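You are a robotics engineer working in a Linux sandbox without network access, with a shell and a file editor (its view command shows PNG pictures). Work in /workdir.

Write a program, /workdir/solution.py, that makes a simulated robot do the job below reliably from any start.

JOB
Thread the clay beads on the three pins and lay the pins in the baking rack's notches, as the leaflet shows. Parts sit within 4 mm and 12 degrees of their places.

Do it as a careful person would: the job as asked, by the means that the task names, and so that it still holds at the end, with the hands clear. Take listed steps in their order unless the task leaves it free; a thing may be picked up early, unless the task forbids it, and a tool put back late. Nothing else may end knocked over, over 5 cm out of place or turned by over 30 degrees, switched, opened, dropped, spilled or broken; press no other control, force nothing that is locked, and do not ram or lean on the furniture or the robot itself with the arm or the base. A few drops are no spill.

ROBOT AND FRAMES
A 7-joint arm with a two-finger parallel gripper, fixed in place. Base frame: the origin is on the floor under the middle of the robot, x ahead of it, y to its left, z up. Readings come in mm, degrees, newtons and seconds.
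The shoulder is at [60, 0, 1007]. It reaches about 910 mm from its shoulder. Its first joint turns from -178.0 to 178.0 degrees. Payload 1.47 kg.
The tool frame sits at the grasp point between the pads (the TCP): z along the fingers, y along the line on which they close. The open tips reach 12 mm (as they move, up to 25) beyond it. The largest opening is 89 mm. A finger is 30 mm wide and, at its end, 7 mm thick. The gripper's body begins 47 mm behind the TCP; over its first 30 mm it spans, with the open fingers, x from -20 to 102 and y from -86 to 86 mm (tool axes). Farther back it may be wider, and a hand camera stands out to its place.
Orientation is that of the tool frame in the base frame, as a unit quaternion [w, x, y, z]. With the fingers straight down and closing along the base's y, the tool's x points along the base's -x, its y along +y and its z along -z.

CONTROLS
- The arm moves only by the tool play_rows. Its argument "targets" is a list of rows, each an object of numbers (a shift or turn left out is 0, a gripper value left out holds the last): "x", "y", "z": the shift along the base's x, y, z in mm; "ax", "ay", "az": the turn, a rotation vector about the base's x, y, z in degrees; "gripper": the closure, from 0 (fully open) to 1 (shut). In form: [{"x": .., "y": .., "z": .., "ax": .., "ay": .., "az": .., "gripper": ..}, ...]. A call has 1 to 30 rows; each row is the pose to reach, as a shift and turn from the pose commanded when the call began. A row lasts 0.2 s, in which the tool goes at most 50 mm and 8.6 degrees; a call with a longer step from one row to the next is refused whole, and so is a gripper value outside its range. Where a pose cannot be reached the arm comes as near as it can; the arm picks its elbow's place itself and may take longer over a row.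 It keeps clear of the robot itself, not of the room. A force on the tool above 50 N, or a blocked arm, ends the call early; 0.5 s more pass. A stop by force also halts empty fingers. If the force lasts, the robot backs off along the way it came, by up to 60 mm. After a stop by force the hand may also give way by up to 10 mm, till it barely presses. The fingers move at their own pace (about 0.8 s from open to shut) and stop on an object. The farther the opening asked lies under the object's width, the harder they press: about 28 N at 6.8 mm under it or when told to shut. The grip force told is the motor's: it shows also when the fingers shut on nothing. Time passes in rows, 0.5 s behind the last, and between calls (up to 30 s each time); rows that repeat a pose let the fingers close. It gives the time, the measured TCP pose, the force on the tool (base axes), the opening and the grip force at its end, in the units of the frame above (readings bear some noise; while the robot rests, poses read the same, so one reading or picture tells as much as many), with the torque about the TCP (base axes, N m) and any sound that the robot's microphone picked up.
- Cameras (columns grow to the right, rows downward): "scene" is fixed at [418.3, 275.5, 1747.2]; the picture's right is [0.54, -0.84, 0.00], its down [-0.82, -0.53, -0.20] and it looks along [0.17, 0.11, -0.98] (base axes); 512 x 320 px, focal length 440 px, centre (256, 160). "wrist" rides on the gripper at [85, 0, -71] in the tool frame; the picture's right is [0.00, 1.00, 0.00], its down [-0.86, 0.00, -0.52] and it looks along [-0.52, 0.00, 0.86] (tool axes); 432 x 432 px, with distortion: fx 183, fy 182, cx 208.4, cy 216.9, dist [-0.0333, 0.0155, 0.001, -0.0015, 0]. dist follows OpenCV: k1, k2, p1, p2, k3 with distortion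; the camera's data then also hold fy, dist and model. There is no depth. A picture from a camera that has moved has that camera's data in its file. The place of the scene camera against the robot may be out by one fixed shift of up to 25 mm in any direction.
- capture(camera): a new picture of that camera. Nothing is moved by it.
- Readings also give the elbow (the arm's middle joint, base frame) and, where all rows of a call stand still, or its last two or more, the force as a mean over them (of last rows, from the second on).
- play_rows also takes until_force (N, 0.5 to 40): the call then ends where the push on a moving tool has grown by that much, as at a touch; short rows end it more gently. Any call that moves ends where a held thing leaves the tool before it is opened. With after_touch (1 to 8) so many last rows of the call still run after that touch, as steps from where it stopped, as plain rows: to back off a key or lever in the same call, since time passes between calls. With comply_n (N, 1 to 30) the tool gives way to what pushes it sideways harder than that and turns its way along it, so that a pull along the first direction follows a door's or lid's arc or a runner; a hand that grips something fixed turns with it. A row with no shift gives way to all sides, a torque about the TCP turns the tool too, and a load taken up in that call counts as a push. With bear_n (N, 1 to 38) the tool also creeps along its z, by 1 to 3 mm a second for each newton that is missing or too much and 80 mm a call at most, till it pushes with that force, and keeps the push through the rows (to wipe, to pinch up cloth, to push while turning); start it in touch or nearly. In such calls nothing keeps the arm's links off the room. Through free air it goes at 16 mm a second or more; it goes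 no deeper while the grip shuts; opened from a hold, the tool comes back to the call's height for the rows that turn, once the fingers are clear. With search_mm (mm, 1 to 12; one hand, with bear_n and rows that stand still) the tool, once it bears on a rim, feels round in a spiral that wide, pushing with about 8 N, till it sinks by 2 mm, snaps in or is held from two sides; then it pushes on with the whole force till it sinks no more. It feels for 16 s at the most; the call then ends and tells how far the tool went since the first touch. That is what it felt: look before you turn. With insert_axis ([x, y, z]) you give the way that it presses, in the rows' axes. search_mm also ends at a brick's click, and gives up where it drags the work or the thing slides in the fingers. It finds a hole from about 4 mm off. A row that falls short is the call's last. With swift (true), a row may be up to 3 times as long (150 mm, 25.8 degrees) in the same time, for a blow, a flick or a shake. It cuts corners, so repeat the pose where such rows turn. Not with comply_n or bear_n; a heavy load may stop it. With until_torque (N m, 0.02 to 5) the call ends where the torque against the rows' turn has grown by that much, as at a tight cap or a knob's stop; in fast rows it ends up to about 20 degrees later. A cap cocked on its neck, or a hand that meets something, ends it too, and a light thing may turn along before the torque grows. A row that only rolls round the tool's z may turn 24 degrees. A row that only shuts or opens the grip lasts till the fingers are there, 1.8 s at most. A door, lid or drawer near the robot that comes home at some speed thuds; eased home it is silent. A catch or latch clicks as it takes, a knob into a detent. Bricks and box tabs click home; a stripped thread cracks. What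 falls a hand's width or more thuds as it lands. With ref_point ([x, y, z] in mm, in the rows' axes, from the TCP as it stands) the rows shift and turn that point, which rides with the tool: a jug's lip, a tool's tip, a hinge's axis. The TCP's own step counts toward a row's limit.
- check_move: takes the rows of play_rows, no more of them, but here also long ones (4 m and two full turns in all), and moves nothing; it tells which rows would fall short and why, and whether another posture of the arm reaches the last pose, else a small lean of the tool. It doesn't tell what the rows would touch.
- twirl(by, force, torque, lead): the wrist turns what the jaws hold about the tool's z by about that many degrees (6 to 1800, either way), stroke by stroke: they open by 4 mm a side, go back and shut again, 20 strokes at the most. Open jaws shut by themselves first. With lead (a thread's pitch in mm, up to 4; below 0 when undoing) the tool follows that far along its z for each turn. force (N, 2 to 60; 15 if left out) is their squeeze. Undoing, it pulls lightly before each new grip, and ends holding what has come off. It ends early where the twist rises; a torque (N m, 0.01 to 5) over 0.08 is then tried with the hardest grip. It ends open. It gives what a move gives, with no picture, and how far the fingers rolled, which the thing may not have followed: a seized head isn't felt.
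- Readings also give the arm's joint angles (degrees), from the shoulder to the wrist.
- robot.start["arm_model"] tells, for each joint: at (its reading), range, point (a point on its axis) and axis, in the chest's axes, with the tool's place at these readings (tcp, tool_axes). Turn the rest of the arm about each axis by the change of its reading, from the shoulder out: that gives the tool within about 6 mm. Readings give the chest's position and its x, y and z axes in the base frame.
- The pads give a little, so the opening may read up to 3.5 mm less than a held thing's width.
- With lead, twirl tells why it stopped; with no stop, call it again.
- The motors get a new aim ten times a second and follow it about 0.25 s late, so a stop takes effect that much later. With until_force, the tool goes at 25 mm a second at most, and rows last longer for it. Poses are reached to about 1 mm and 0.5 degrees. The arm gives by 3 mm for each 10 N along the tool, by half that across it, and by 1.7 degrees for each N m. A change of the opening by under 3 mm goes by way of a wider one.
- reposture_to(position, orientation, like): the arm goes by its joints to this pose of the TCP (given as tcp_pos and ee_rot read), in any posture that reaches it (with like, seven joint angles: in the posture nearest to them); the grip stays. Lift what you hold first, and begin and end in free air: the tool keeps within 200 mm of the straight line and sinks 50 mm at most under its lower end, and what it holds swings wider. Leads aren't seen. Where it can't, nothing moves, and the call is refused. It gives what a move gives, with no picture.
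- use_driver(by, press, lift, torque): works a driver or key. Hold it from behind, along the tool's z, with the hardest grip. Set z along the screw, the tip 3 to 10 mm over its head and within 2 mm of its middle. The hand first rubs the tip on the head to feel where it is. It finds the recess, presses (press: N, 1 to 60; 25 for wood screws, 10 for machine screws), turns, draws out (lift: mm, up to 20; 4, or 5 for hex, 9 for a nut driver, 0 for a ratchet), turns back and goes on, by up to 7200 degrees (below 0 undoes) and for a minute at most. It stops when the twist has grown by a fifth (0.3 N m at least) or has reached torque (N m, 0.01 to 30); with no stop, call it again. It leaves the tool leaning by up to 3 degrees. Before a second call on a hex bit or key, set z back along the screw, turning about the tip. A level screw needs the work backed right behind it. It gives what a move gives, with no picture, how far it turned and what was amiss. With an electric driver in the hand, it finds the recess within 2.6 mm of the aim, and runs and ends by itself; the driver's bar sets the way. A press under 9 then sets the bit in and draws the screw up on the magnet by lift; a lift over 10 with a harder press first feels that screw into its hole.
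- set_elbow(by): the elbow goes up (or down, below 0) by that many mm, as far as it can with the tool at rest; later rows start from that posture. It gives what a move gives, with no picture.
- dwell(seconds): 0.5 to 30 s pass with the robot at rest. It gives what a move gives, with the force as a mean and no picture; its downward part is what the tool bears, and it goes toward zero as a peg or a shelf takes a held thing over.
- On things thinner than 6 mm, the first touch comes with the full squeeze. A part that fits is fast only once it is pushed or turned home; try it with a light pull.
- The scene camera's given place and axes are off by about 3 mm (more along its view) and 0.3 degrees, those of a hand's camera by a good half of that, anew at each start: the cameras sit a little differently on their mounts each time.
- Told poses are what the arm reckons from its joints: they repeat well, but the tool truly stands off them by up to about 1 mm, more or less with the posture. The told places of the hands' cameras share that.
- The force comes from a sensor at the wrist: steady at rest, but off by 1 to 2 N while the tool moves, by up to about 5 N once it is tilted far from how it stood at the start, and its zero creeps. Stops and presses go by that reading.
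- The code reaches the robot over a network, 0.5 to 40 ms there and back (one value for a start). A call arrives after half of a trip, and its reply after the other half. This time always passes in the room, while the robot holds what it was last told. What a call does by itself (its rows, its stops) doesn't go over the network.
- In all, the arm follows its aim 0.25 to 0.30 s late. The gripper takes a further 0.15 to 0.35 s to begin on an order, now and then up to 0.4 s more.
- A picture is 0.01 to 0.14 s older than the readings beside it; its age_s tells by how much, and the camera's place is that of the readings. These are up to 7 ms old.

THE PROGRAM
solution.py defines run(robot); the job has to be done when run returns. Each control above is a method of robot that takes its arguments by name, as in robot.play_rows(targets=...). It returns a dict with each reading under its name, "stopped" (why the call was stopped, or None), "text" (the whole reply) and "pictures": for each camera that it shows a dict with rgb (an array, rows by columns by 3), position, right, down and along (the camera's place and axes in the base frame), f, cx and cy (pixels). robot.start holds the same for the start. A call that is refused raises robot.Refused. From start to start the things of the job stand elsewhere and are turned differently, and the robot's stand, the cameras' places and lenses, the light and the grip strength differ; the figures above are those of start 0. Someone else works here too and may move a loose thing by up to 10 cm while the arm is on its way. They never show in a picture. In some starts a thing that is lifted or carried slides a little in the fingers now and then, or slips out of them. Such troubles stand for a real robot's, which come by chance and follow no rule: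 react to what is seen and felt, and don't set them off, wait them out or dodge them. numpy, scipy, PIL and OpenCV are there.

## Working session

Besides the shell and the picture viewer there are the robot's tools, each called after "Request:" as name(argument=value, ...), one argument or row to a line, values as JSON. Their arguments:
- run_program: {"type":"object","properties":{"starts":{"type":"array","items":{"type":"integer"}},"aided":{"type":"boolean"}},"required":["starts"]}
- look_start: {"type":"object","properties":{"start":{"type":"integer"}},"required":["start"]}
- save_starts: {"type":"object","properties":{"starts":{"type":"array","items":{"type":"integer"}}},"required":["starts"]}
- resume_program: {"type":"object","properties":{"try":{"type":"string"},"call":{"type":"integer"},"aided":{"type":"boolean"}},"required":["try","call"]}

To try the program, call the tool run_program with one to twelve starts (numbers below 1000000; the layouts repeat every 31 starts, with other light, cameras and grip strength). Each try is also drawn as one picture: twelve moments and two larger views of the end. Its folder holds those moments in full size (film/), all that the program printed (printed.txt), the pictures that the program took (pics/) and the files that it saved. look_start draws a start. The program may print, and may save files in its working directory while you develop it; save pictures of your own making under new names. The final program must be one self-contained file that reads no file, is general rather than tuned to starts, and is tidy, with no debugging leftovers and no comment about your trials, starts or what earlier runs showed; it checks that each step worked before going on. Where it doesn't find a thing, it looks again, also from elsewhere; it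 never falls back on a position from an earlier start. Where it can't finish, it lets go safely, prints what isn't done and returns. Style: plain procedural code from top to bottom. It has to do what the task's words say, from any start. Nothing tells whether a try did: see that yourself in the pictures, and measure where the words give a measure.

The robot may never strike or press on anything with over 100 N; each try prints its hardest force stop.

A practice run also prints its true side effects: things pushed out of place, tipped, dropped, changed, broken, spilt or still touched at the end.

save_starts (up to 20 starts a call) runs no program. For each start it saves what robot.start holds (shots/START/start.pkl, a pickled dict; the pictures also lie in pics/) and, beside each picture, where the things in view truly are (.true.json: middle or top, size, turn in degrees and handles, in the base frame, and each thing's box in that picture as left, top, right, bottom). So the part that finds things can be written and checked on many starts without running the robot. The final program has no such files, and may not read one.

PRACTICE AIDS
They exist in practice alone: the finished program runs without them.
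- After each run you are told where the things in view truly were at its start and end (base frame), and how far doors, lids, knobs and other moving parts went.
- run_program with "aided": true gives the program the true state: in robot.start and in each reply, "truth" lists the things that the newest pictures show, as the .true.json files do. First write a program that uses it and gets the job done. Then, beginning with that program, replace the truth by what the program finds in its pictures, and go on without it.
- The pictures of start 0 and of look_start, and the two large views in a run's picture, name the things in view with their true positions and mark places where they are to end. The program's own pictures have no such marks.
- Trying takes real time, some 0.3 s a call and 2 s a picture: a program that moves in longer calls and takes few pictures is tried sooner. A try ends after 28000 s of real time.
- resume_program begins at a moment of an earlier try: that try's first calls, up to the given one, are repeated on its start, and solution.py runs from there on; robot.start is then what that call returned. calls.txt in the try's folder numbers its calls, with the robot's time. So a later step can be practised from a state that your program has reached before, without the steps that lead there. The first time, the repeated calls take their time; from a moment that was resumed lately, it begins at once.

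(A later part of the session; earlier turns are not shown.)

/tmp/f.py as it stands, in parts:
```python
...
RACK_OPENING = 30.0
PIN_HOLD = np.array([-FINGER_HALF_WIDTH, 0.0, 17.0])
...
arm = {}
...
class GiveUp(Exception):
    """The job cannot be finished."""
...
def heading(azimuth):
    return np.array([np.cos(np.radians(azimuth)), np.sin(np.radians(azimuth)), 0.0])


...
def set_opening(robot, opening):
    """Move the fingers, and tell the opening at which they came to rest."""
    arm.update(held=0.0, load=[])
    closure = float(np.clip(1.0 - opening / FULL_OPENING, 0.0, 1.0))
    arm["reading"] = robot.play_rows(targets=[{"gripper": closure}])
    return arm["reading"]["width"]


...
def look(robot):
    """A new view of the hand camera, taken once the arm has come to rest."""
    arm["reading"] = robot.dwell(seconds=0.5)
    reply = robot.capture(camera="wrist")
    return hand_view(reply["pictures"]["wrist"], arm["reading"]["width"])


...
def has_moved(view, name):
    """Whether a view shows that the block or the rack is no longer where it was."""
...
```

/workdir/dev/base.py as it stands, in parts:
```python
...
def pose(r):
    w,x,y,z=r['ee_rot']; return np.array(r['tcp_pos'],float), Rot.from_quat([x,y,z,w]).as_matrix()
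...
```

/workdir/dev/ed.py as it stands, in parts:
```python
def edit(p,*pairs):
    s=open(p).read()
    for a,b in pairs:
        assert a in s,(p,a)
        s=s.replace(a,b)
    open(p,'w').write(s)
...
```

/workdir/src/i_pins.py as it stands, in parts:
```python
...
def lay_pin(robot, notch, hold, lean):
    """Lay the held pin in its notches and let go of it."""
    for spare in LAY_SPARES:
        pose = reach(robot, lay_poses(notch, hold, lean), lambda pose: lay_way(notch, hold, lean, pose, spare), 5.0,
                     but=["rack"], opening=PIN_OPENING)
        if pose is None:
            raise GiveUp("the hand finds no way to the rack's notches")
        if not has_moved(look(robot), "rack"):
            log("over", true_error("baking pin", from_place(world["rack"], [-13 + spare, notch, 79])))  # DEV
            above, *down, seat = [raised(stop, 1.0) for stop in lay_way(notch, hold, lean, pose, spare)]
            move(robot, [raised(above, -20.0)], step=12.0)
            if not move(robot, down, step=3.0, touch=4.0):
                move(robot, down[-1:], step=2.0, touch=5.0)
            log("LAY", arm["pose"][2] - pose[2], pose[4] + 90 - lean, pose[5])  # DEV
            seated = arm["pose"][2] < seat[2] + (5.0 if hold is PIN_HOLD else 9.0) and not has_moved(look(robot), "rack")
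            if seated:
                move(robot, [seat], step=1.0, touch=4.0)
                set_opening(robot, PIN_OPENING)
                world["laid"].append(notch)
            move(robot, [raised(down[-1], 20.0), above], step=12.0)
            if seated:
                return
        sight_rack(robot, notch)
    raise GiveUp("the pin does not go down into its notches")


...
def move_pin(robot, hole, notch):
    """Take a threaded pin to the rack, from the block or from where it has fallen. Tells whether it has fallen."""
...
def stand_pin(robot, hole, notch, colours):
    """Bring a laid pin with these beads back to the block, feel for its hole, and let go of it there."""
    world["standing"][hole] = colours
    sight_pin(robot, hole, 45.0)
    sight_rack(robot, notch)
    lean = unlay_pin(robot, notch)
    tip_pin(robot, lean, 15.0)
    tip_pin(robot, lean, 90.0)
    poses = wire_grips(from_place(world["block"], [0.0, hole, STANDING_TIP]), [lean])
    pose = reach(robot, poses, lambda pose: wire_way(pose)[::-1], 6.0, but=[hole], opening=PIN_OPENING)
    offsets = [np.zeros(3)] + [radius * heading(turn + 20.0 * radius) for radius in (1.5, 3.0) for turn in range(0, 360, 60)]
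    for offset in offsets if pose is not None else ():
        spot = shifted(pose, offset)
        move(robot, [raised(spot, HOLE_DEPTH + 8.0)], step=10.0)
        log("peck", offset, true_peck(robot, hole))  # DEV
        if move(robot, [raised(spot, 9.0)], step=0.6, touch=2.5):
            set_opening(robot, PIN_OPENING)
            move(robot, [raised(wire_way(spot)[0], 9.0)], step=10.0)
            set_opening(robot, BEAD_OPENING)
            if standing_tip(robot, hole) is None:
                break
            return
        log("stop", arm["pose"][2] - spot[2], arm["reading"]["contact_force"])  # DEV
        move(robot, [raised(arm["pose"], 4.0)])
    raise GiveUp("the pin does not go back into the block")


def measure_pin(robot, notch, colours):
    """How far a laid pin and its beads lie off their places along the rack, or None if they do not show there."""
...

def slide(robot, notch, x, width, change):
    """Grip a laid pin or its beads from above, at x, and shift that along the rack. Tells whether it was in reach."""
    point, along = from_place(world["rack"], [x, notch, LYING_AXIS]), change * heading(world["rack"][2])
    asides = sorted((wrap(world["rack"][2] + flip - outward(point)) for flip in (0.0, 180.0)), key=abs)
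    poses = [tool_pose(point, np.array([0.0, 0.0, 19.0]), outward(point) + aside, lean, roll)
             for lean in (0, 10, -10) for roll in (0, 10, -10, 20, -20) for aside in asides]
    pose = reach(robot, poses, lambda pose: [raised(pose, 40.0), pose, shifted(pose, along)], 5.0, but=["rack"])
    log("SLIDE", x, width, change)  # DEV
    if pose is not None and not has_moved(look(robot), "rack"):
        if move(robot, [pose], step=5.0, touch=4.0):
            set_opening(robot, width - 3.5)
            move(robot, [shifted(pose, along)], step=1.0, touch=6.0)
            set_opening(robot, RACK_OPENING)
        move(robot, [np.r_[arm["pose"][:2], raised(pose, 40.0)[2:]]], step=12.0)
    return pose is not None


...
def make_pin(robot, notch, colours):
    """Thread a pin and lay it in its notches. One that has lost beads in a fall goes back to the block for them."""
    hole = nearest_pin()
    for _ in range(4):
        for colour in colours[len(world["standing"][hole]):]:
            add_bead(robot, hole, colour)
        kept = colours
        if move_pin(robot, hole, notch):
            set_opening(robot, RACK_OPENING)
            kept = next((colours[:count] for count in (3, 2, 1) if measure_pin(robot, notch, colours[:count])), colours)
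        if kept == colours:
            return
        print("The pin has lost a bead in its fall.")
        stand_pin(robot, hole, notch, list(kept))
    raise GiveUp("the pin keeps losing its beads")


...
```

```bash
cd /workdir && cat src/g_track.py src/h_beads.py; cat dev/x_fall.py; cat dev/mk.sh dev/final.py dev/ed.py dev/chk.py
```

```text
# ---------------------------------------------------------------- keeping track of things

def views_from(robot, spots, distance, turn=0.0):
    """One by one, views from over each of these spots that the arm can get to."""
    for spot in spots:
        if go_to_look(robot, spot, distance, turn):
            yield look(robot)


def lookouts():
    return list(from_place(world["mat"], [(-150, 130, 0), (40, 130, 0), (40, -170, 0), (-150, -170, 0)]))


def search_views(robot, last=None):
    """One by one, views of where a thing last was, of the whole table, and closer ones of its parts."""
    yield from views_from(robot, ([] if last is None else [np.r_[last[:2], TABLE]]) + lookouts(), 300.0)
    spots = [(x, y * way, 0) for x, way in ((60, 1), (-110, -1), (-280, 1)) for y in (-250, -85, 85, 250)]
    yield from views_from(robot, from_place(world["mat"], spots), 230.0, turn=40.0)


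def note_beads(view):
    """Bring the list of loose beads up to date with a view."""
    def outdated(bead):
        centre = bead["centre"][None]
        return (np.linalg.norm(centre - view["position"]) < 330.0 and in_sight(view, centre)[0]
                and np.isfinite(sample(view["rgb"], rings(view, centre, (13.0,)))).all())

    beads = beads_in(view) + [bead for bead in world["beads"] if not outdated(bead)]
    world["beads"] = []
    for bead in sorted(beads, key=lambda bead: -bead["sureness"]):
        if all(np.linalg.norm(bead["centre"] - other["centre"]) > 15.0 for other in world["beads"]):
            world["beads"].append(bead)


def forget(bead):
    world["beads"] = [other for other in world["beads"] if other is not bead]


def has_moved(view, name):
    """Whether a view shows that the block or the rack is no longer where it was."""
    fit, half = (fit_block, BLOCK_HALF) if name == "block" else (fit_rack, RACK_HALF)
    outline = from_place(world[name], rim(half, BLOCK_TOP, 20.0)[:, 0])
    sight = outline - view["position"]
    shown = np.isfinite(sample(view["rgb"][..., 0], project(view, outline)))
    if np.mean(shown & (-sight[:, 2] > 0.45 * np.linalg.norm(sight, axis=1))) < 0.5:
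        return False
    place, quality = fit([view], world[name])
    change = place - world[name]
    moved = quality < 0.14 or np.linalg.norm(change[:2]) > 5.0 or abs(change[2]) > 3.0
    log("MOVED" if moved else "still", name, change, float(quality), true_error(name))  # DEV
    return moved


def find(robot, name):
    """Search for the block or the rack."""
    last = world.get(name)
    for view in search_views(robot, last):
        place = rough_block([view]) if name == "block" else rough_rack([view])
        if place is not None:
            if name == "block" and last is not None:
                place[2] = last[2] + wrap(2.0 * (place[2] - last[2])) / 2.0
            world[name] = place
            log("FOUND", name, place, true_error(name))  # DEV
            if "block" in world and "rack" in world:
                note_beads(view)
            return
    raise GiveUp(f"the {name} is nowhere to be seen")


def find_mat(robot):
    """Find the mat in the first pictures, or else in new ones from higher up."""
    pictures = robot.start["pictures"]
    views = [view_of(pictures["scene"]), hand_view(pictures["wrist"], arm["reading"]["width"])]
    for _ in range(3):
        world["mat"] = rough_mat(views)
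        if world["mat"] is not None:
            return
        move(robot, [shifted(arm["pose"], 50.0 * UP - 30.0 * heading(outward(arm["pose"])))])
        views = [view_of(robot.capture(camera="scene")["pictures"]["scene"]), look(robot)]
    raise GiveUp("the mat is nowhere to be seen")


def survey(robot):
    """Find the mat, the leaflet, the block, the rack and the beads."""
    find_mat(robot)
    world["leaflet"] = fit_leaflet([])
    leave_start(robot)
    views = [look(robot)]
    world["mat"] = fit_mat(views, world["mat"])
    world["leaflet"] = fit_leaflet(views)
    views += views_from(robot, lookouts(), 310.0)
    arm["camera shift"] = camera_shift(views)
    for view in views:
        view["position"] = view["position"] + view["tool axes"] @ arm["camera shift"]
    world["mat"] = fit_mat(views, world["mat"])
    world["leaflet"] = fit_leaflet(views)
    for name, place in (("block", rough_block(views)), ("rack", rough_rack(views))):
        if place is None:
            find(robot, name)
        else:
            world[name] = place
    for view in views:
        note_beads(view)
    log_survey()  # DEV


# ---------------------------------------------------------------- handling beads

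def bead_hold(lean):
    """Where the fingers take an upright bead: near the corner of their tips, which stays clear of the table."""
    inset = 8.0 / (np.cos(np.radians(lean)) + np.sin(np.radians(lean)))
    return np.array([inset - FINGER_HALF_WIDTH, 0.0, FINGER_TIP - inset])


def from_above(pose):
    return [raised(pose, 50.0), pose]


def bead_grips(bead):
    """Poses in which to take a bead, the handiest first. The camera then looks down the hole of an upright one."""
    options = sorted(itertools.product(range(-130, 131, 10), (45, 50, 40, 55, 35, 60, 30)),
                     key=lambda o: abs(o[0]) + 6.0 * abs(o[1] - 45))
    centre = bead["centre"]
    return (tool_pose(centre, bead_hold(lean), outward(centre) + aside, lean) for aside, lean in options)


def go_over_bead(robot, colour, last, in_vain):
    """Bring the hand over a bead of a colour, and give the bead and its grip.

    The search for one begins near last. Places that were tried in vain are passed over and added to.
    """
    views = search_views(robot, last)
    while True:
        for bead in world["beads"]:
            if bead["colour"] == colour and all(np.linalg.norm(bead["centre"] - other) > 10.0 for other in in_vain):
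                pose = reach(robot, bead_grips(bead), from_above, 8.0, but=[bead])
                if pose is not None:
                    return bead, pose
                in_vain.append(bead["centre"])
        view = next(views, None)
        if view is None:
            raise GiveUp(f"no {colour} bead is to be seen where the hand can get at it")
        log("SEARCH", colour)  # DEV
        note_beads(view)


def take_bead(robot, bead, pose):
    """From over a bead, go down, grip it and lift it. Tells whether the fingers hold it."""
    forget(bead)
    down = move(robot, [raised(pose, 25.0)], step=10.0) and move(robot, [pose], step=5.0, touch=5.0)
    taken = down and grip(robot, 18.0, 23.0 if bead["upright"] else 26.0)
    if not taken:
        log("MISSED")  # DEV
        set_opening(robot, BEAD_OPENING)
    move(robot, [raised(pose, 50.0)])
    return taken


def put_down(robot, hold, lean):
    """Set what the fingers hold on a free spot of the mat, and let go of it."""
    spots = from_place(world["mat"], grid((-150, -200, 10), (50, 200, 10), 40.0).reshape(-1, 3))
    spots = sorted(spots, key=lambda spot: np.linalg.norm(spot - (arm["pose"][:3] + 2.0 * rest_pose()[:3]) / 3.0))
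    poses = (tool_pose(spot, hold, outward(spot) + aside, lean) for aside in (0, 45, -45, 90, -90) for spot in spots)
    pose = reach(robot, poses, from_above, 35.0)
    if pose is None:
        raise GiveUp("there is no room to put down what the fingers hold")
    log("PUT DOWN")  # DEV
    if move(robot, [raised(pose, 14.0)], step=5.0, touch=4.0):
        move(robot, [raised(pose, -3.0)], step=1.0, touch=4.0)
    set_opening(robot, BEAD_OPENING)
    move(robot, [raised(pose, 50.0)], step=10.0)


def stand_up(robot, bead, axis):
    """Take a lying bead along its hole, tip the hand, and set the bead on its end.

    Where the hand cannot take it so, it only brings it to a freer spot. Tells whether the hand got at it.
    """
    hold, out = np.array([-7.4, 0.0, 21.0]), outward(bead["centre"])
    asides = sorted((wrap(axis - out), wrap(axis + 180.0 - out)), key=abs)
    poses = [tool_pose(bead["centre"] + UP, hold, out + aside + off, lean)
             for off in (0, 12, -12) for aside in asides for lean in (60, -14, 50)]
    pose = reach(robot, poses, from_above, 6.0, but=[bead])
    log("STAND UP", axis, pose)  # DEV
    if pose is None:
        pose = reach(robot, bead_grips(bead), from_above, 6.0, but=[bead])
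        if pose is not None and take_bead(robot, bead, pose):
            put_down(robot, bead_hold(pose[4]), pose[4])
    elif take_bead(robot, bead, pose):
        put_down(robot, hold, -18.0 if pose[4] > 0.0 else 62.0)
    return pose is not None


def fetch_bead(robot, colour, last):
    """Pick up a bead of a colour, upright. Gives the lean of the hand that holds it."""
    set_opening(robot, BEAD_OPENING)
    in_vain = []
    for _ in range(12):
        planned, pose = go_over_bead(robot, colour, last, in_vain)
        last = planned["centre"]
        view = look(robot)
        moved = [name for name in ("block", "rack") if has_moved(view, name)]
        for name in moved:
            find(robot, name)
        if moved:
            continue
        note_beads(view)
        bead = min(world["beads"], key=lambda bead: np.linalg.norm(bead["centre"] - last), default=None)
        if bead is None or bead["colour"] != colour or np.linalg.norm(bead["centre"] - last) > 10.0:
            log("GONE", colour, last)  # DEV
            if planned["sureness"] < 1.2:
                in_vain.append(last)
            continue
        log("bead", colour, float(bead["sureness"]), bead["centre"] - last, true_error(colour + " clay bead", bead["centre"]))  # DEV
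        pose = shifted(pose, bead["centre"] - last)
        if not bead["upright"]:
            if not stand_up(robot, bead, lying_axis(view, bead["centre"])):
                in_vain.append(bead["centre"])
            last = arm["pose"][:3]
        elif room_on(from_above(pose), hand_balls(BEAD_OPENING), obstacles([bead])) > 0.0:
            if take_bead(robot, bead, pose):
                return pose[4]
            note_beads(look(robot))
    raise GiveUp(f"the fingers get no hold of a {colour} bead")


def sight_pin(robot, hole, lean):
    """Look at a standing pin from two sides. Gives its tip, the azimuth from which to get at it, and the views."""
    stack = STANDING_COLLAR + BEAD_LENGTH * len(world["standing"][hole])

    def way_to(pose):
        sides = [shifted(pose, 25.0 * UP + 85.0 * heading(pose[3] + aside)) for aside in (145.0, -145.0)]
        return sides + [raised(pose, 25.0), raised(pose, stack + 7.0 - STANDING_TIP)]

    for _ in range(5):
        tip = from_place(world["block"], [0.0, hole, STANDING_TIP])
        asides = sorted(range(-130, 131, 10), key=lambda aside: abs(abs(aside) - 35) + 15 * (aside > 0))
        poses = [tool_pose(tip, bead_hold(lean), outward(tip) + aside, lean) for aside in asides]
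        pose = reach(robot, poses, way_to, 10.0, but=[hole], opening=BEAD_OPENING)
        if pose is None:
            return None
        views = [look(robot)]
        if not has_moved(views[0], "block") and move(robot, [way_to(pose)[1]]):
            views.append(look(robot))
            if not has_moved(views[1], "block"):
                world["block"] = fit_block(views, world["block"])[0]
                tip = from_place(world["block"], [0.0, hole, STANDING_TIP])
                seen, clearness = wire_tip(views, hole, min(max(stack + 8.0, 95.0), 125.0))
                log("wire", seen - tip, float(clearness), true_error("baking pin", tip + 0.6 * (clearness > 0.1) * (seen - tip) - 68 * UP))  # DEV
                return tip + (0.6 if clearness > 0.1 else 0.0) * (seen - tip), pose[3], views
        find(robot, "block")
    raise GiveUp("the block does not stay in one place")


def lower_to_seat(robot, pose, depth):
    """Lower a held bead past the pose at its pin's tip. Tells whether it came to bear at about that depth."""
    for _ in range(3):
        move(robot, [raised(pose, 7.0 - depth)], step=5.0, touch=4.0)
        sunk = pose[2] - arm["pose"][2]
        if sunk > depth - 9.0:
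            return not move(robot, [raised(pose, -13.0 - depth)], step=1.0, touch=4.0)
        log("EARLY STOP", sunk, depth)  # DEV
        if sunk < 0.0:
            break
        move(robot, [raised(arm["pose"], 2.0)])
    return False


def thread_bead(robot, hole, lean):
    """Put the held bead on a standing pin. Tells whether it is on; if not, the fingers still hold it."""
    depth = STANDING_TIP - STANDING_COLLAR - BEAD_LENGTH * (len(world["standing"][hole]) + 0.5)
    for offset in [np.zeros(3)] * 2 + [2.5 * heading(turn) for turn in (0, 180, 90, 270)]:
        sighted = sight_pin(robot, hole, lean)
        if sighted is None:
            return False
        tip, azimuth, views = sighted
        hold, clearness = held_bead(views[-1], bead_hold(lean))
        log("held", hold - bead_hold(lean), float(clearness), true_error("clay bead", views[-1]["tool"] + views[-1]["tool axes"] @ hold))  # DEV
        if clearness < 0.55:
            return False
        pose = tool_pose(tip + offset, hold, azimuth, lean)
        seated = move(robot, [raised(pose, 25.0), raised(pose, 18.0)]) and lower_to_seat(robot, pose, depth)
        log("THREAD" if seated else "NOT THREADED", arm["pose"][2] - pose[2] + depth)  # DEV
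        if seated:
            set_opening(robot, BEAD_OPENING)
        move(robot, [raised(pose, 25.0)], step=15.0)
        if seated:
            return True
    return False


def add_bead(robot, hole, colour):
    """Fetch a bead of a colour and thread it on a standing pin."""
    last = None
    for _ in range(5):
        try:
            lean = fetch_bead(robot, colour, last)
            if thread_bead(robot, hole, lean):
                world["standing"][hole].append(colour)
                return
            put_down(robot, bead_hold(lean), lean)
        except Slipped:
            print(f"The {colour} bead slipped out of the fingers.")
            log("SLIPPED bead", arm["reading"]["text"][:300])  # DEV
        last = arm["pose"][:3]
    raise GiveUp(f"the {colour} bead does not go on its pin")

STAGED=set(); real_take=take_pin
def take_pin(robot,hole,notch,tip):
    if notch in STAGED: return real_take(robot,hole,notch,tip)
    STAGED.add(notch); global move
    rng=np.random.default_rng(int(abs(world['rack'][0])*10)+int(notch)+50+SEED)
    real_move=move
    def staged(robot,path,step=25.0,touch=None):
        if not arm['held']: return real_move(robot,path,step,touch)
        kind=rng.choice(KINDS); at=arm['pose'].copy()
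        h={'top':20.0,'hole':40.0,'fall':rng.uniform(30,55)}[kind]; off={'top':rng.uniform(4,9),'hole':0.0,'fall':rng.uniform(3.5,6)}[kind]*heading(rng.uniform(0,360))
        real_move(robot,[raised(at,max(h,24.0))],10.0); real_move(robot,[shifted(at,off+UP*h)],3.0)
        log('STAGED',kind,h,off); set_opening(robot,8.0); real_move(robot,[shifted(at,off+UP*75)],12.0)
        raise Slipped('staged')
    move=staged
    try: return real_take(robot,hole,notch,tip)
    finally: move=real_move
SEED=0; KINDS=['fall']*5+['top','hole']
def true_pin(s,world):
    for t in s['truth']:
        p=to_place(world['rack'],t['centre'])
        if 'baking pin' in t['name'] and t['tilt']>20 and not (abs(p[0]+13)<8 and abs(p[2]-34)<4 and min(abs(p[1]-y) for y in world['laid']+[999])<4):
            c=np.array(t['centre']); sl=90-t['tilt']
            b=[np.array(u['centre'])-c for u in s['truth'] if 'clay bead' in u['name'] and abs(u['tilt']-t['tilt'])<9 and np.linalg.norm(np.array(u['centre'])-c)<76]
            b=[v for v in b if abs(v[2]-np.linalg.norm(v)*np.sin(np.radians(sl)))<4 or np.linalg.norm(v)<12]
            if not b: continue
            far=max(b,key=np.linalg.norm)
            d=heading(azimuth_of(far))*np.cos(np.radians(sl))+UP*np.sin(np.radians(sl))
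            return c-50.5*d,d,sorted(round(v@d-13) for v in b)
def true_fallen(back=3):
    found=[f for f in (true_pin(s,world) for s in SHOTS[-back:]) if f]
    if found: log('TRUE beads at',found[-1][2]); return found[-1][:2]

real_sight=sight_fallen_pin
def sight_fallen_pin(robot,spot,colour):
    hole=[y for y,c in world['standing'].items() if len(c)==3][0]
    f=real_sight(robot,spot,colour); t=true_fallen()
    if f and t: log('FIT',(f[0]-t[0])@axes_of([0,0,azimuth_of(t[1])]),float(wrap(azimuth_of(f[1])-azimuth_of(t[1]))),float(np.degrees(np.arcsin(f[1][2])-np.arcsin(t[1][2]))))
    else: log('FIT none',f is not None,t is not None)
    return f
#!/bin/bash
cd /workdir; cat src/[a-y]_*.py src/z_dev.py "$@" > solution.py; python -m pyflakes solution.py 2>/dev/null | head
"""Build the final solution.py and lint it."""
import ast,glob,re,builtins,sys
text=''.join(open(f).read() for f in sorted(glob.glob('/workdir/src/[a-y]_*.py')))
text=''.join(l for l in text.splitlines(True) if not l.rstrip().endswith('# DEV'))
text=text.replace('except robot.Refused as refusal:','except robot.Refused:')
text=re.sub(r'\n{4,}','\n\n\n',text).rstrip()+'\n'
open(sys.argv[1] if len(sys.argv)>1 else '/workdir/solution.py','w').write(text)
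tree=ast.parse(text)
loads=[n.id for n in ast.walk(tree) if isinstance(n,ast.Name) and isinstance(n.ctx,ast.Load)]
top=set()
for n in tree.body:
    if isinstance(n,(ast.FunctionDef,ast.ClassDef)): top.add(n.name)
    elif isinstance(n,ast.Assign): top|={t.id for x in n.targets for t in ast.walk(x) if isinstance(t,ast.Name)}
    elif isinstance(n,(ast.Import,ast.ImportFrom)): top|={a.asname or a.name for a in n.names}
print('unused top:',sorted(t for t in top if t not in loads and t!='run'))
for f in tree.body:
    if isinstance(f,ast.FunctionDef):
        st={n.id for n in ast.walk(f) if isinstance(n,ast.Name) and isinstance(n.ctx,ast.Store)}|{a.arg for n in ast.walk(f) if isinstance(n,ast.arguments) for a in n.args}
        st|={n.name for n in ast.walk(f) if isinstance(n,(ast.FunctionDef,ast.ExceptHandler)) and n.name and n is not f}
        ld={n.id for n in ast.walk(f) if isinstance(n,ast.Name) and isinstance(n.ctx,ast.Load)}
        if st-ld-{'_'}: print('unused in',f.name,st-ld-{'_'})
        und=ld-st-top-set(dir(builtins))
        if und: print('UNDEFINED in',f.name,und)
        sh=(st&top)
        if sh: print('shadows in',f.name,sh)
print('lines',text.count('\n'),'long:',[i+1 for i,l in enumerate(text.splitlines()) if len(l)>120])
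def edit(p,*pairs):
    s=open(p).read()
    for a,b in pairs:
        assert a in s,(p,a)
        s=s.replace(a,b)
    open(p,'w').write(s)
def cut(p,start,end,new=''):
    s=open(p).read(); i=s.index(start); j=s.index(end,i+1) if end else len(s)
    open(p,'w').write(s[:i]+new+s[j:])
"""stdin lines: start rackx racky yaw, then x y z of the 12 parts in printed order (pin r w r pin b y g pin o p w)."""
import sys,numpy as np
names='pin red white red pin blue yellow green pin orange purple white'.split()
for line in sys.stdin:
    v=list(map(float,line.split()))
    if not v: continue
    P=np.array(v[4:]).reshape(12,3)-[v[1],v[2],740]; a=np.radians(v[3]); P=P@np.array([[np.cos(a),-np.sin(a),0],[np.sin(a),np.cos(a),0],[0,0,1]])
    worst=0
    for y,cols in ((50,('orange','purple','white')),(0,('blue','yellow','green')),(-50,('red','white','red'))):
        for n,g in [('pin',(-13,y,34))]+[(c,(x,y,33)) for c,x in zip(cols,(-19.5,2.5,24.5))]:
            worst=max(worst,min(np.linalg.norm(p-g) for m,p in zip(names,P) if m==n))
    print(int(v[0]),'OK' if worst<4 else 'BAD',round(worst,1))
```

```bash
cd /workdir && cat src/f_beads.py
```

```text
# ---------------------------------------------------------------- finding beads

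def rings(view, centres, radii):
    """The pixels of rings round points, square to the line of sight: [point, ring, way round, 2]."""
    sight = centres - view["position"]
    across = np.cross(sight, view["down"])
    upward = np.cross(sight, across)
    middle = project(view, centres)
    spokes = [project(view, centres + way / np.linalg.norm(way, axis=1, keepdims=True)) - middle
              for way in (across, upward)]
    turns = np.radians(np.arange(0.0, 360.0, 22.5))[:, None]
    circle = spokes[0][:, None] * np.cos(turns) + spokes[1][:, None] * np.sin(turns)
    return middle[:, None, None] + np.reshape(radii, (-1, 1, 1)) * circle[:, None]


def ball_score(values):
    """How well a tint fills a bead's outline and ends there, from its values on two rings inside and two outside."""
    steps = np.sort(np.nan_to_num(np.minimum(values[:, :2].mean(1) - values[:, 2:].mean(1), 1.0)), axis=1)
    return 0.5 * steps[:, 2:6].mean(1) + 0.5 * steps.mean(1)


def on_top(view, image, centres):
    """Nearly the least value that an image has on the top faces of upright beads at these points."""
    ring = np.array([5.8 * heading(turn) for turn in range(0, 360, 45)]) + UP * BEAD_LENGTH / 2.0
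    values = sample(image, project(view, centres[:, None] + ring))
    return np.where(np.isfinite(values).all(1), np.sort(values, axis=1)[:, 1], np.nan)


def hole_depth(view, centre):
    """How much darker a bead's hole is than its top, near 0 if none shows, and the bead's middle under it."""
    centres = centre + grid((-3.5, -3.5, 0), (3.5, 3.5, 0), 0.5).reshape(-1, 3)
    light = np.log(view["rgb"].max(-1))
    holes = sample(light, project(view, centres + UP * BEAD_LENGTH / 2.0))
    depths = np.nan_to_num(on_top(view, light, centres) - holes)
    return depths.max(), middle_of_top(centres, depths, 2.5)


def in_sight(view, points):
    """Which points on the table a view shows well enough to find a bead there."""
    sight = points - view["position"]
    steep = -sight[:, 2] > 0.68 * np.linalg.norm(sight, axis=1)
    shown = np.isfinite(sample(view["rgb"][..., 0], project(view, points)))
    boxes = room_boxes()[:3] + block_boxes(world["block"]) + rack_boxes(world["rack"])
    return steep & shown & ~hidden(view, points, [(middle, axes, half + 4.0) for middle, axes, half in boxes])


def beads_in(view):
    """The beads that a view shows on the table. One that shows no hole may lie on its side, or be no bead."""
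    points, inside = table_points(BEAD_LENGTH / 2.0, 3.0)
    points = points[inside]
    points = points[in_sight(view, points)]
    pixels, found = rings(view, points, BEAD_RINGS), []
    for colour in BEAD_COLOURS if len(points) else ():
        tint = tinted(view, colour)
        values = sample(tint, pixels)
        scores = ball_score(values)
        if colour == "white":
            around = np.sort(np.nan_to_num(values[:, 3], nan=-9.0), axis=1)[:, -3]
            scores = np.fmax(scores, np.minimum(on_top(view, tint, points) - around, 0.5))
            scores[np.median(sample(view["hsv"][..., 1], pixels[:, 0]), axis=1) > 0.2] = 0.0
        while scores.max() > 0.35:
            score, centre = scores.max(), middle_of_top(points, scores, 12.0)
            hole, under_hole = hole_depth(view, centre)
            upright, sureness = hole > 0.3, score + np.clip(hole, 0.0, 1.0)
            if sureness > 0.85 or colour != "white":
                found.append({"colour": colour, "centre": under_hole if upright else centre, "upright": upright,
                              "sureness": sureness})
            scores[np.linalg.norm(points - centre, axis=1) < 16.0] = -1.0
    return found


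def held_bead(view, hold):
    """Where the held bead's middle is in the tool frame, near hold, and how clearly its hole shows."""
    image = softened(view["whole"], 0.6)
    ways = np.array([np.cross(UP @ view["tool axes"], [0.0, 1.0, 0.0]), [0.0, 1.0, 0.0]])

    def score(shifts):
        centres = (hold + shifts @ ways) @ view["tool axes"].T + view["tool"]
        hole, outline = (np.tanh(np.linalg.norm(np.diff(sample(image, pixels), axis=1)[:, 0], axis=-1) / 0.25)
                         for pixels in (rings(view, centres + UP * BEAD_LENGTH / 2.0, (1.6, 3.7)),
                                        rings(view, centres, (9.0, 11.5))))
        return np.sort(hole, axis=1)[:, :12].mean(1) + 0.7 * outline[:, [2, 3, 4, 5, 6, 10, 11, 12, 13, 14]].mean(1)

    shifts = grid((-9, -2.4), (9, 2.4), 0.3).reshape(-1, 2)
    scores = score(shifts)
    return hold + middle_of_top(shifts, scores, 1.5) @ ways, scores.max()


def wire_tip(views, hole, lowest):
    """The tip of the pin that stands in a hole, from its wire above a height, and how clearly that shows."""
    foot = from_place(world["block"], [0.0, hole, 0.0])
    heights = np.linspace(lowest, STANDING_TIP - 3.0, 24)
    shifts = grid((-7, -7, 0), (7, 7, 0), 0.25).reshape(-1, 3)
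    wires = foot + heights[:, None] * UP + shifts[:, None] * (heights[:, None] / STANDING_TIP)
    scores, clearness = -0.004 * (shifts ** 2).sum(1), []
    for view in views:
        across = 3.3 * heading(azimuth_of(foot - view["position"]) + 90.0)
        image = softened(view["rgb"], 0.5)
        left, middle, right = (sample(image, project(view, wires + way * across)) for way in (-1, 0, 1))
        steps = [np.linalg.norm(np.nan_to_num(middle - side).reshape(len(shifts), 8, 3, 3).mean(2), axis=-1)
                 for side in (left, right)]
        ridge = np.tanh(np.minimum(*steps) / 0.25).mean(1)
        scores = scores + ridge
        clearness.append(ridge)
    clear = min(ridge[scores.argmax()] - np.median(ridge) for ridge in clearness)
    return foot + STANDING_TIP * UP + middle_of_top(shifts, scores, 2.0), clear


def lying_axis(view, centre):
    """The azimuth of a lying bead's hole, up to half a turn: it runs across the bead's stripes."""
    offsets = grid((-7.5, -7.5, 0), (7.5, 7.5, 0), 0.5)[:, :, 0]
    radii = np.linalg.norm(offsets, axis=-1)
    skin = centre + offsets + UP * np.sqrt(np.maximum(105.0 - radii ** 2, 0.0))[..., None]
    light = np.nan_to_num(sample(np.log(view["rgb"].min(-1)), project(view, skin)))
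    slopes = np.array(np.gradient(light - cv2.GaussianBlur(light, (0, 0), 3.0)))[:, radii < 6.5]
    return azimuth_of(np.linalg.eigh(slopes @ slopes.T)[1][:, -1])


# ---------------------------------------------------------------- finding a pin that has slipped

def beads_among(views, colour, points, least):
    """The middles of up to three beads of a colour among these points, the likeliest first, from several views."""
    scores = np.mean([ball_score(sample(tinted(view, colour), rings(view, points, BEAD_RINGS))) for view in views], 0)
    middles = []
    while len(middles) < 3 and scores.max() > least:
        middles.append(middle_of_top(points, scores, 12.0))
        scores[np.linalg.norm(points - middles[-1], axis=1) < 25.0] = -1.0
    return middles


def pin_ways(pins):
    """The ways to the tips of pins. A pin is [x, y, z of its first bead, azimuth, slope, that bead's x on it]."""
    azimuths, slopes = np.radians(pins[:, 3:5]).T
    return np.column_stack([np.cos(azimuths) * np.cos(slopes), np.sin(azimuths) * np.cos(slopes), np.sin(slopes)])


def pin_score(views, colour):
    """A score for pins: how well views show their handle, their bare wire and their first two beads."""
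    layers = [(view, softened(view["rgb"], 0.5), tinted(view, "wood"), tinted(view, colour)) for view in views]
    outer, inner = HANDLE_XS

    def score_in(pins, view, rgb, wood, tint):
        def at(image, xs, y=0.0):
            points = pins[:, None, :3] + (xs - pins[:, 5:])[..., None] * ways[:, None] + y * across[:, None]
            return sample(image, project(view, points))

        def step(inside, outside):
            return np.tanh(np.linalg.norm(np.nan_to_num(inside - outside), axis=-1) / 0.3)

        def sides(xs, inside, outside):
            return np.array([step(at(rgb, xs, way * inside), at(rgb, xs, way * outside)) for way in (-1, 1)])

        ways = pin_ways(pins)
        across = np.cross(ways, pins[:, :3] - view["position"])
        across /= np.linalg.norm(across, axis=1, keepdims=True)
        handle = sides(np.linspace(outer + 2.0, inner - 2.0, 5), 4.7, 7.3).mean(0)
        wire = sides(np.linspace(inner + 3.0, pins[:, 5] - 13.0, 5, axis=1), 0.0, 3.3).min(0)
        beads = sides(pins[:, 5:] + [-2.0, 2.0, 19.0, 23.0], 8.8, 11.6).mean(0)
        ends = step(at(rgb, [outer + 1.5, inner - 1.5]), at(rgb, [outer - 2.0, inner + 2.0]))
        tints = (np.nan_to_num(at(wood, [outer + 2.0, inner - 1.5, inner + 1.5])) @ [0.5, 0.5, -1.0]
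                 + np.nan_to_num(at(tint, pins[:, 5:] + [-7.5, 7.5, -12.5, 12.5])) @ [0.5, 0.5, -0.5, -0.5])
        return handle.mean(1) + wire.mean(1) + beads.mean(1) + 0.5 * (ends.mean(1) + tints)

    return lambda pins: np.mean([score_in(pins, *layer) for layer in layers], axis=0)


def fallen_pin(views, colour, spot, least):
    """The middle of the handle and the way to the tip of a pin that lies near a spot with this first bead, or None."""
    score, fits = pin_score(views, colour), []
    points = np.r_[spot[:2], TABLE] + grid((-160, -160, 7), (160, 160, 46), 3.0).reshape(-1, 3)
    points = points[~hidden(views[0], points, room_boxes()[:3])]
    lies = grid((0, -20, -22), (356, 16, 38), 4.0).reshape(-1, 3)
    for bead in beads_among(views, colour, points, 0.2):
        pins = np.hstack([np.tile(bead, (len(lies), 1)), lies])
        fits.append(climb(score, pins[score(pins).argmax()], [2.0] * 6, 0.3))
    pin, clearness = max(fits, key=lambda fit: fit[1], default=(None, 0.0))
    log("fallen", len(views), pin, float(clearness))  # DEV
    if clearness < least:
        return None
    way = pin_ways(pin[None])[0]
    return pin[:3] + (np.mean(HANDLE_XS) - pin[5]) * way, way


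# ---------------------------------------------------------------- measuring a pin in the rack

def along_pin(view, notch, xs, radius, turns):
    """The pixels of lines along a laid pin, turned about its axis from the side that faces the camera."""
    camera = to_place(world["rack"], view["position"])
    turns = np.radians(turns) + np.arctan2(camera[1] - notch, camera[2] - LYING_AXIS)
    ways = np.column_stack([0.0 * turns, np.sin(turns), np.cos(turns)])
    axis = np.array([[x, notch, LYING_AXIS] for x in xs])
    return project(view, from_place(world["rack"], axis[:, None] + radius * ways))


def colour_share(view, colour, pixels):
    """How much of a bead's colour these pixels have, from 0 to 1."""
    if colour == "white":
        return np.exp(-(sample(view["hsv"][..., 1], pixels) / 0.3) ** 4)
    return sample(tinted(view, colour), pixels)


def laid_beads(view, notch, colours):
    """The x of the beads on a laid pin, from their colours and two stripes each, and how clearly they show."""
    xs = np.arange(-55.0, 55.0, 0.25)
    skin = along_pin(view, notch, xs, 9.0, (-30, -15, 0, 15, 30))

    def at(profile, *offsets):
        return np.array([np.interp(xs + offset, xs, profile) for offset in offsets])

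    light = sample(np.log(view["rgb"].min(-1)), skin).mean(1)
    ridge = np.nan_to_num(light - at(light, -1.7, 1.7).mean(0))
    scores = []
    for colour in colours:
        stripes = at(np.tanh(ridge / (-0.2 if colour == "white" else 0.4)), -4.3, 4.3)
        share = at(np.nan_to_num(colour_share(view, colour, skin).mean(1)), -7.5, -1.0, 1.0, 7.5)
        scores.append((stripes.min(0) + stripes.mean(0) + 1.0) * share.mean(0) / 3.0)
    count = len(colours)
    rows = grid((-40, 19, 19)[:count], (5, 36, 36)[:count], 0.5).reshape(-1, count).cumsum(1)
    rows = rows[rows[:, -1] < RACK_WALL_X - BEAD_LENGTH / 2.0 + 2.0]
    each = np.column_stack([np.interp(rows[:, k], xs, scores[k]) for k in range(count)])
    return middle_of_top(rows, each.sum(1), 1.2), each[each.sum(1).argmax()].min()


def laid_handle(view, notch):
    """How far a laid pin lies off its place along its length, from its handle, and how clearly that shows."""
    xs, shifts = np.arange(-115.0, -10.0, 0.25), np.arange(-25.0, 25.0, 0.25)
    sides = [sample(tinted(view, "wood"), along_pin(view, notch, xs, 6.0, (turn - 20, turn, turn + 20))).mean(1)
             for turn in (0, 180)]
    wood = np.nan_to_num(np.minimum(*sides))
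    outer, inner = HANDLE_XS
    probes = ((outer - 1.5, -0.2), (outer + 1.5, 0.2), ((outer + inner) / 2.0, 0.2),
              (inner - 1.5, 0.6), (inner + 1.5, -0.6))
    scores = sum(weight * np.interp(shifts + x, xs, wood) for x, weight in probes)
    return middle_of_top(shifts[:, None], scores, 3.0)[0], scores.max()
```

```bash
cd /workdir && python3 - <<'E'
import sys; sys.path.insert(0,'dev')
from ed import *
edit('src/i_pins.py',
('''            seated = arm["pose"][2] < seat[2] + (5.0 if hold is PIN_HOLD else 9.0) and not has_moved(look(robot), "rack")
''','''            leeway = 5.0 if hold is PIN_HOLD else 9.0
            seated = arm["pose"][2] < seat[2] + leeway and not has_moved(look(robot), "rack")
'''),
('''    offsets = [np.zeros(3)] + [radius * heading(turn + 20.0 * radius) for radius in (1.5, 3.0) for turn in range(0, 360, 60)]
    for offset in offsets if pose is not None else ():
''','''    if pose is None:
        raise GiveUp("the hand finds no way to bring the pin back to the block")
    around = [radius * heading(pose[3] + turn) for radius in (1.5, 3.0) for turn in (180, 120, 240, 60, 300, 0)]
    for offset in [np.zeros(3), *around]:
'''),
('''        kept = colours
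        if move_pin(robot, hole, notch):
            set_opening(robot, RACK_OPENING)
            kept = next((colours[:count] for count in (3, 2, 1) if measure_pin(robot, notch, colours[:count])), colours)
        if kept == colours:
            return
        print("The pin has lost a bead in its fall.")
        stand_pin(robot, hole, notch, list(kept))
''','''        has_fallen = move_pin(robot, hole, notch)
        kept = beads_kept(robot, notch, colours) if has_fallen else colours
        if kept == colours:
            return
        print("The pin has lost a bead in its fall.")
        stand_pin(robot, hole, notch, list(kept))
'''),
('''def slide(robot, notch''','''def beads_kept(robot, notch, colours):
    """Which of these beads are still on a laid pin. They come off from its tip."""
    set_opening(robot, RACK_OPENING)
    for count in (3, 2, 1):
        if measure_pin(robot, notch, colours[:count]):
            return colours[:count]
    raise GiveUp("a laid pin does not show in its notches")


def slide(robot, notch'''))
E
python3 dev/final.py /tmp/f.py; dev/mk.sh dev/x_fall.py; ls runs | tail -5; cat runs/051_*/log.txt | grep -E "peck|stop" | head -60
```

```text
unused top: []
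UNDEFINED in laid_beads {'offsets'}
lines 1774 long: []
050_start2
050_start7
051_start11
051_start2
051_start7
67 SHORT [613.2, -5.7, 816.3, -40.9, 45.0, 0.0] [0.8, 0.7, 12.3, -0.0, -0.2, -0.1] [15.0, 19.0, -10.0, 126.0, -86.0, 28.0, 124.0] [-0.2, -4.0, -0.9] 20.40 stopped in row 13: the force on the tool changed by as much 
105 SHORT [613.1, -4.6, 836.3, -41.0, 45.0, 0.0] [0.4, -0.1, 12.5, 0.1, -0.2, 0.0] [13.0, 16.0, -7.0, 126.0, -83.0, 29.0, 120.0] [-0.4, -4.0, -0.1] 19.60 stopped in row 13: the force on the tool changed by as much 
201 peck [0.0, 0.0, 0.0] centre-hole [1.5, 0.5, 103.0] grip-hole [0.7, 1.1, 159.1] tilt 0
205 SHORT [605.6, -9.2, 900.9, -1.0, 75.0, 0.0] [-0.4, -0.1, 9.1, -0.0, 0.0, 0.0] [-1.0, 29.0, 0.0, 147.0, -0.0, -71.0, 0.0] [-1.4, -3.7, -2.0] 3.60 stopped in row 17: the force on the tool changed by as much 
205 stop 18.11 [-1.4, -3.7, -2.0]
206 peck [1.3, 0.7, 0.0] centre-hole [2.5, 1.5, 103.0] grip-hole [2.3, 1.8, 158.9] tilt 0
210 SHORT [606.9, -8.5, 900.9, -1.0, 75.0, 0.0] [0.0, 0.1, 10.0, -0.0, 0.0, 0.0] [-1.0, 29.0, 0.0, 147.0, 0.0, -71.0, -0.0] [-1.4, -3.6, -0.6] 3.60 stopped in row 16: the force on the tool changed by as much 
210 stop 19.01 [-1.4, -3.6, -0.6]
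212 peck [0.0, 1.5, 0.0] centre-hole [1.5, 2.5, 103.0] grip-hole [1.3, 2.6, 158.8] tilt 0
216 SHORT [605.6, -7.7, 900.9, -1.0, 75.0, 0.0] [0.1, 0.0, 10.0, 0.1, 0.0, -0.0] [-1.0, 29.0, 0.0, 147.0, 0.0, -71.0, -0.0] [-1.4, -3.8, -1.0] 3.60 stopped in row 15: the force on the tool changed by as much 
216 stop 19.01 [-1.4, -3.8, -1.0]
217 peck [-1.3, 0.7, 0.0] centre-hole [-0.5, 1.4, 103.0] grip-hole [-1.1, 2.0, 158.6] tilt 0
340 peck [0.0, 0.0, 0.0] centre-hole [1.8, 0.6, 102.0] grip-hole [0.9, 0.9, 158.9] tilt 0
344 SHORT [605.5, -8.9, 900.9, -0.9, 75.0, 0.0] [-0.2, 0.6, 9.8, -0.1, -0.2, 0.2] [-1.0, 29.0, 0.0, 147.0, 0.0, -71.0, 0.0] [-1.6, -3.8, -1.1] 3.60 stopped in row 15: the force on the tool changed by as much 
344 stop 18.81 [-1.6, -3.8, -1.1]
345 peck [1.3, 0.7, 0.0] centre-hole [3.8, -0.3, 103.0] grip-hole [3.0, 0.6, 158.9] tilt 0
349 SHORT [606.8, -8.1, 900.9, -0.9, 75.0, 0.0] [0.1, 0.2, 10.4, -0.0, 0.0, -0.3] [-1.0, 29.0, 0.0, 147.0, 0.0, -71.0, -0.0] [-1.0, -3.6, -0.6] 3.60 stopped in row 15: the force on the tool changed by as much 
349 stop 19.41 [-1.0, -3.6, -0.6]
350 peck [0.0, 1.5, 0.0] centre-hole [1.8, 0.6, 103.0] grip-hole [1.0, 1.7, 159.2] tilt 0
354 SHORT [605.5, -7.4, 900.9, -0.9, 75.0, 0.0] [-0.5, -0.4, 9.8, -0.0, 0.0, -0.3] [-1.0, 29.0, 0.0, 147.0, 0.0, -71.0, -0.0] [-0.9, -3.7, -1.3] 3.60 stopped in row 15: the force on the tool changed by as much 
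354 stop 18.81 [-0.9, -3.7, -1.3]
356 peck [-1.3, 0.7, 0.0] centre-hole [0.8, 0.6, 103.0] grip-hole [-0.5, 1.4, 159.1] tilt 0
471 peck [0.0, 0.0, 0.0] centre-hole [0.8, 0.6, 103.0] grip-hole [0.8, 0.8, 159.6] tilt 0
475 SHORT [605.6, -8.8, 900.9, -0.9, 75.0, -0.0] [-0.1, 0.4, 9.1, -0.2, -0.2, -0.2] [-0.0, 29.0, -0.0, 147.0, 0.0, -71.0, 0.0] [-1.1, -3.4, -1.9] 3.60 stopped in row 17: the force on the tool changed by as much 
475 stop 18.11 [-1.1, -3.4, -1.9]
476 peck [1.3, 0.7, 0.0] centre-hole [2.8, 0.7, 103.0] grip-hole [2.1, 1.1, 159.0] tilt 0
480 SHORT [606.9, -8.0, 900.9, -0.9, 75.0, 0.0] [0.1, -0.5, 10.2, 0.4, 0.4, 0.0] [-1.0, 29.0, -0.0, 147.0, -1.0, -72.0, 0.0] [-1.2, -3.9, -0.7] 3.60 stopped in row 16: the force on the tool changed by as much 
480 stop 19.21 [-1.2, -3.9, -0.7]
482 peck [0.0, 1.5, 0.0] centre-hole [0.8, 2.6, 102.0] grip-hole [1.0, 2.4, 158.7] tilt 0
485 SHORT [605.6, -7.3, 900.9, -0.9, 75.0, 0.0] [-0.1, 0.2, 10.2, -0.1, -0.3, 0.4] [-0.0, 29.0, -0.0, 147.0, 0.0, -71.0, 0.0] [-1.1, -3.9, -0.7] 3.60 stopped in row 15: the force on the tool changed by as much 
485 stop 19.21 [-1.1, -3.9, -0.7]
487 peck [-1.3, 0.7, 0.0] centre-hole [-0.2, 0.6, 103.0] grip-hole [-0.2, 1.7, 158.6] tilt 0
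601 peck [0.0, 0.0, 0.0] centre-hole [1.8, -0.4, 103.0] grip-hole [1.3, 0.4, 159.1] tilt 0
717 peck [0.0, 0.0, 0.0] centre-hole [0.8, -0.4, 102.0] grip-hole [0.5, 0.4, 159.2] tilt 0
66 SHORT [567.7, 166.5, 816.3, -22.2, 45.0, 0.0] [0.0, 0.1, 10.2, -0.1, 0.3, 0.0] [33.0, 17.0, -8.0, 129.0, -89.0, 30.0, 128.0] [-0.5, -1.3, -0.6] 19.80 stopped in row 15: the force on the tool changed by as much 
100 SHORT [568.0, 166.9, 836.3, -32.3, 45.0, 0.0] [0.7, 0.8, 13.4, -0.0, 0.0, 0.1] [35.0, 16.0, -7.0, 127.0, -74.0, 38.0, 122.0] [-1.2, -1.2, -0.2] 20.10 stopped in row 11: the force on the tool changed by as much 
192 peck [0.0, 0.0, 0.0] centre-hole [0.8, -0.5, 101.0] grip-hole [1.3, -0.9, 159.2] tilt 0
196 SHORT [561.8, 161.8, 900.9, 17.9, 75.0, 0.0] [-0.4, 0.0, 10.3, -0.2, -0.1, -0.0] [17.0, 28.0, 1.0, 151.0, 0.0, -73.0, -0.0] [-1.5, -0.9, -1.6] 3.40 stopped in row 15: the force on the tool changed by as much 
196 stop 19.31 [-1.5, -0.9, -1.6]
197 peck [1.3, 0.7, 0.0] centre-hole [1.8, -0.8, 102.0] grip-hole [3.1, -1.4, 159.3] tilt 0
201 SHORT [563.1, 162.5, 900.9, 17.9, 75.0, 0.0] [0.4, -0.4, 11.6, 0.4, 0.0, -0.1] [17.0, 28.0, 1.0, 151.0, -1.0, -73.0, -0.0] [-1.3, -0.9, -0.9] 3.40 stopped in row 14: the force on the tool changed by as much 
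201 stop 20.61 [-1.3, -0.9, -0.9]
202 peck [0.0, 1.5, 0.0] centre-hole [1.2, 0.4, 101.0] grip-hole [2.2, 0.5, 159.0] tilt 0
317 peck [0.0, 0.0, 0.0] centre-hole [1.8, -0.8, 102.0] grip-hole [1.6, -1.1, 158.6] tilt 0
428 peck [0.0, 0.0, 0.0] centre-hole [1.8, -0.8, 104.0] grip-hole [1.6, -0.8, 159.4] tilt 1
433 SHORT [561.8, 161.9, 900.9, 17.9, 75.0, 0.0] [-0.1, 0.3, 9.1, -0.0, 0.1, -0.2] [17.0, 28.0, 1.0, 151.0, 0.0, -74.0, -1.0] [-1.3, -1.1, -0.6] 3.40 stopped in row 18: the force on the tool changed by as much 
433 stop 18.11 [-1.3, -1.1, -0.6]
434 peck [1.3, 0.7, 0.0] centre-hole [3.1, -0.2, 104.0] grip-hole [3.2, -1.0, 159.5] tilt 0
438 SHORT [563.1, 162.7, 900.9, 17.9, 75.0, 0.0] [0.3, -0.3, 9.3, -0.1, -0.1, 0.3] [16.0, 28.0, 2.0, 150.0, 0.0, -73.0, -0.0] [-1.0, -1.1, -0.9] 3.40 stopped in row 18: the force on the tool changed by as much 
438 stop 18.31 [-1.0, -1.1, -0.9]
440 peck [0.0, 1.5, 0.0] centre-hole [1.2, 0.4, 104.0] grip-hole [2.0, 0.6, 159.4] tilt 0
444 SHORT [561.8, 163.4, 900.9, 17.9, 75.0, -0.0] [-0.5, 0.1, 7.8, 0.4, -0.2, -0.1] [16.0, 28.0, 2.0, 151.0, -0.0, -74.0, -1.0] [-1.2, -1.3, -1.8] 3.40 stopped in row 19: the force on the tool changed by as much 
444 stop 16.81 [-1.2, -1.3, -1.8]
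445 peck [-1.3, 0.7, 0.0] centre-hole [-0.1, -0.2, 104.0] grip-hole [0.6, -0.4, 159.1] tilt 0
561 peck [0.0, 0.0, 0.0] centre-hole [2.4, -2.1, 103.0] grip-hole [1.6, -2.0, 158.6] tilt 0
564 SHORT [562.0, 161.6, 900.9, 17.8, 75.0, 0.0] [0.1, -0.4, 10.1, 0.1, -0.1, -0.0] [16.0, 28.0, 2.0, 151.0, -0.0, -74.0, -1.0] [-1.6, -1.5, -1.5] 3.40 stopped in row 16: the force on the tool changed by as much 
564 stop 19.11 [-1.6, -1.5, -1.5]
566 peck [1.3, 0.7, 0.0] centre-hole [4.0, -0.5, 103.0] grip-hole [3.4, -0.6, 159.0] tilt 0
570 SHORT [563.3, 162.3, 900.9, 17.8, 75.0, 0.0] [0.1, 0.7, 9.9, 0.1, -0.1, -0.1] [16.0, 28.0, 2.0, 150.0, 0.0, -73.0, -1.0] [-0.8, -1.4, -1.6] 3.40 stopped in row 16: the force on the tool changed by as much 
570 stop 18.91 [-0.8, -1.4, -1.6]
```

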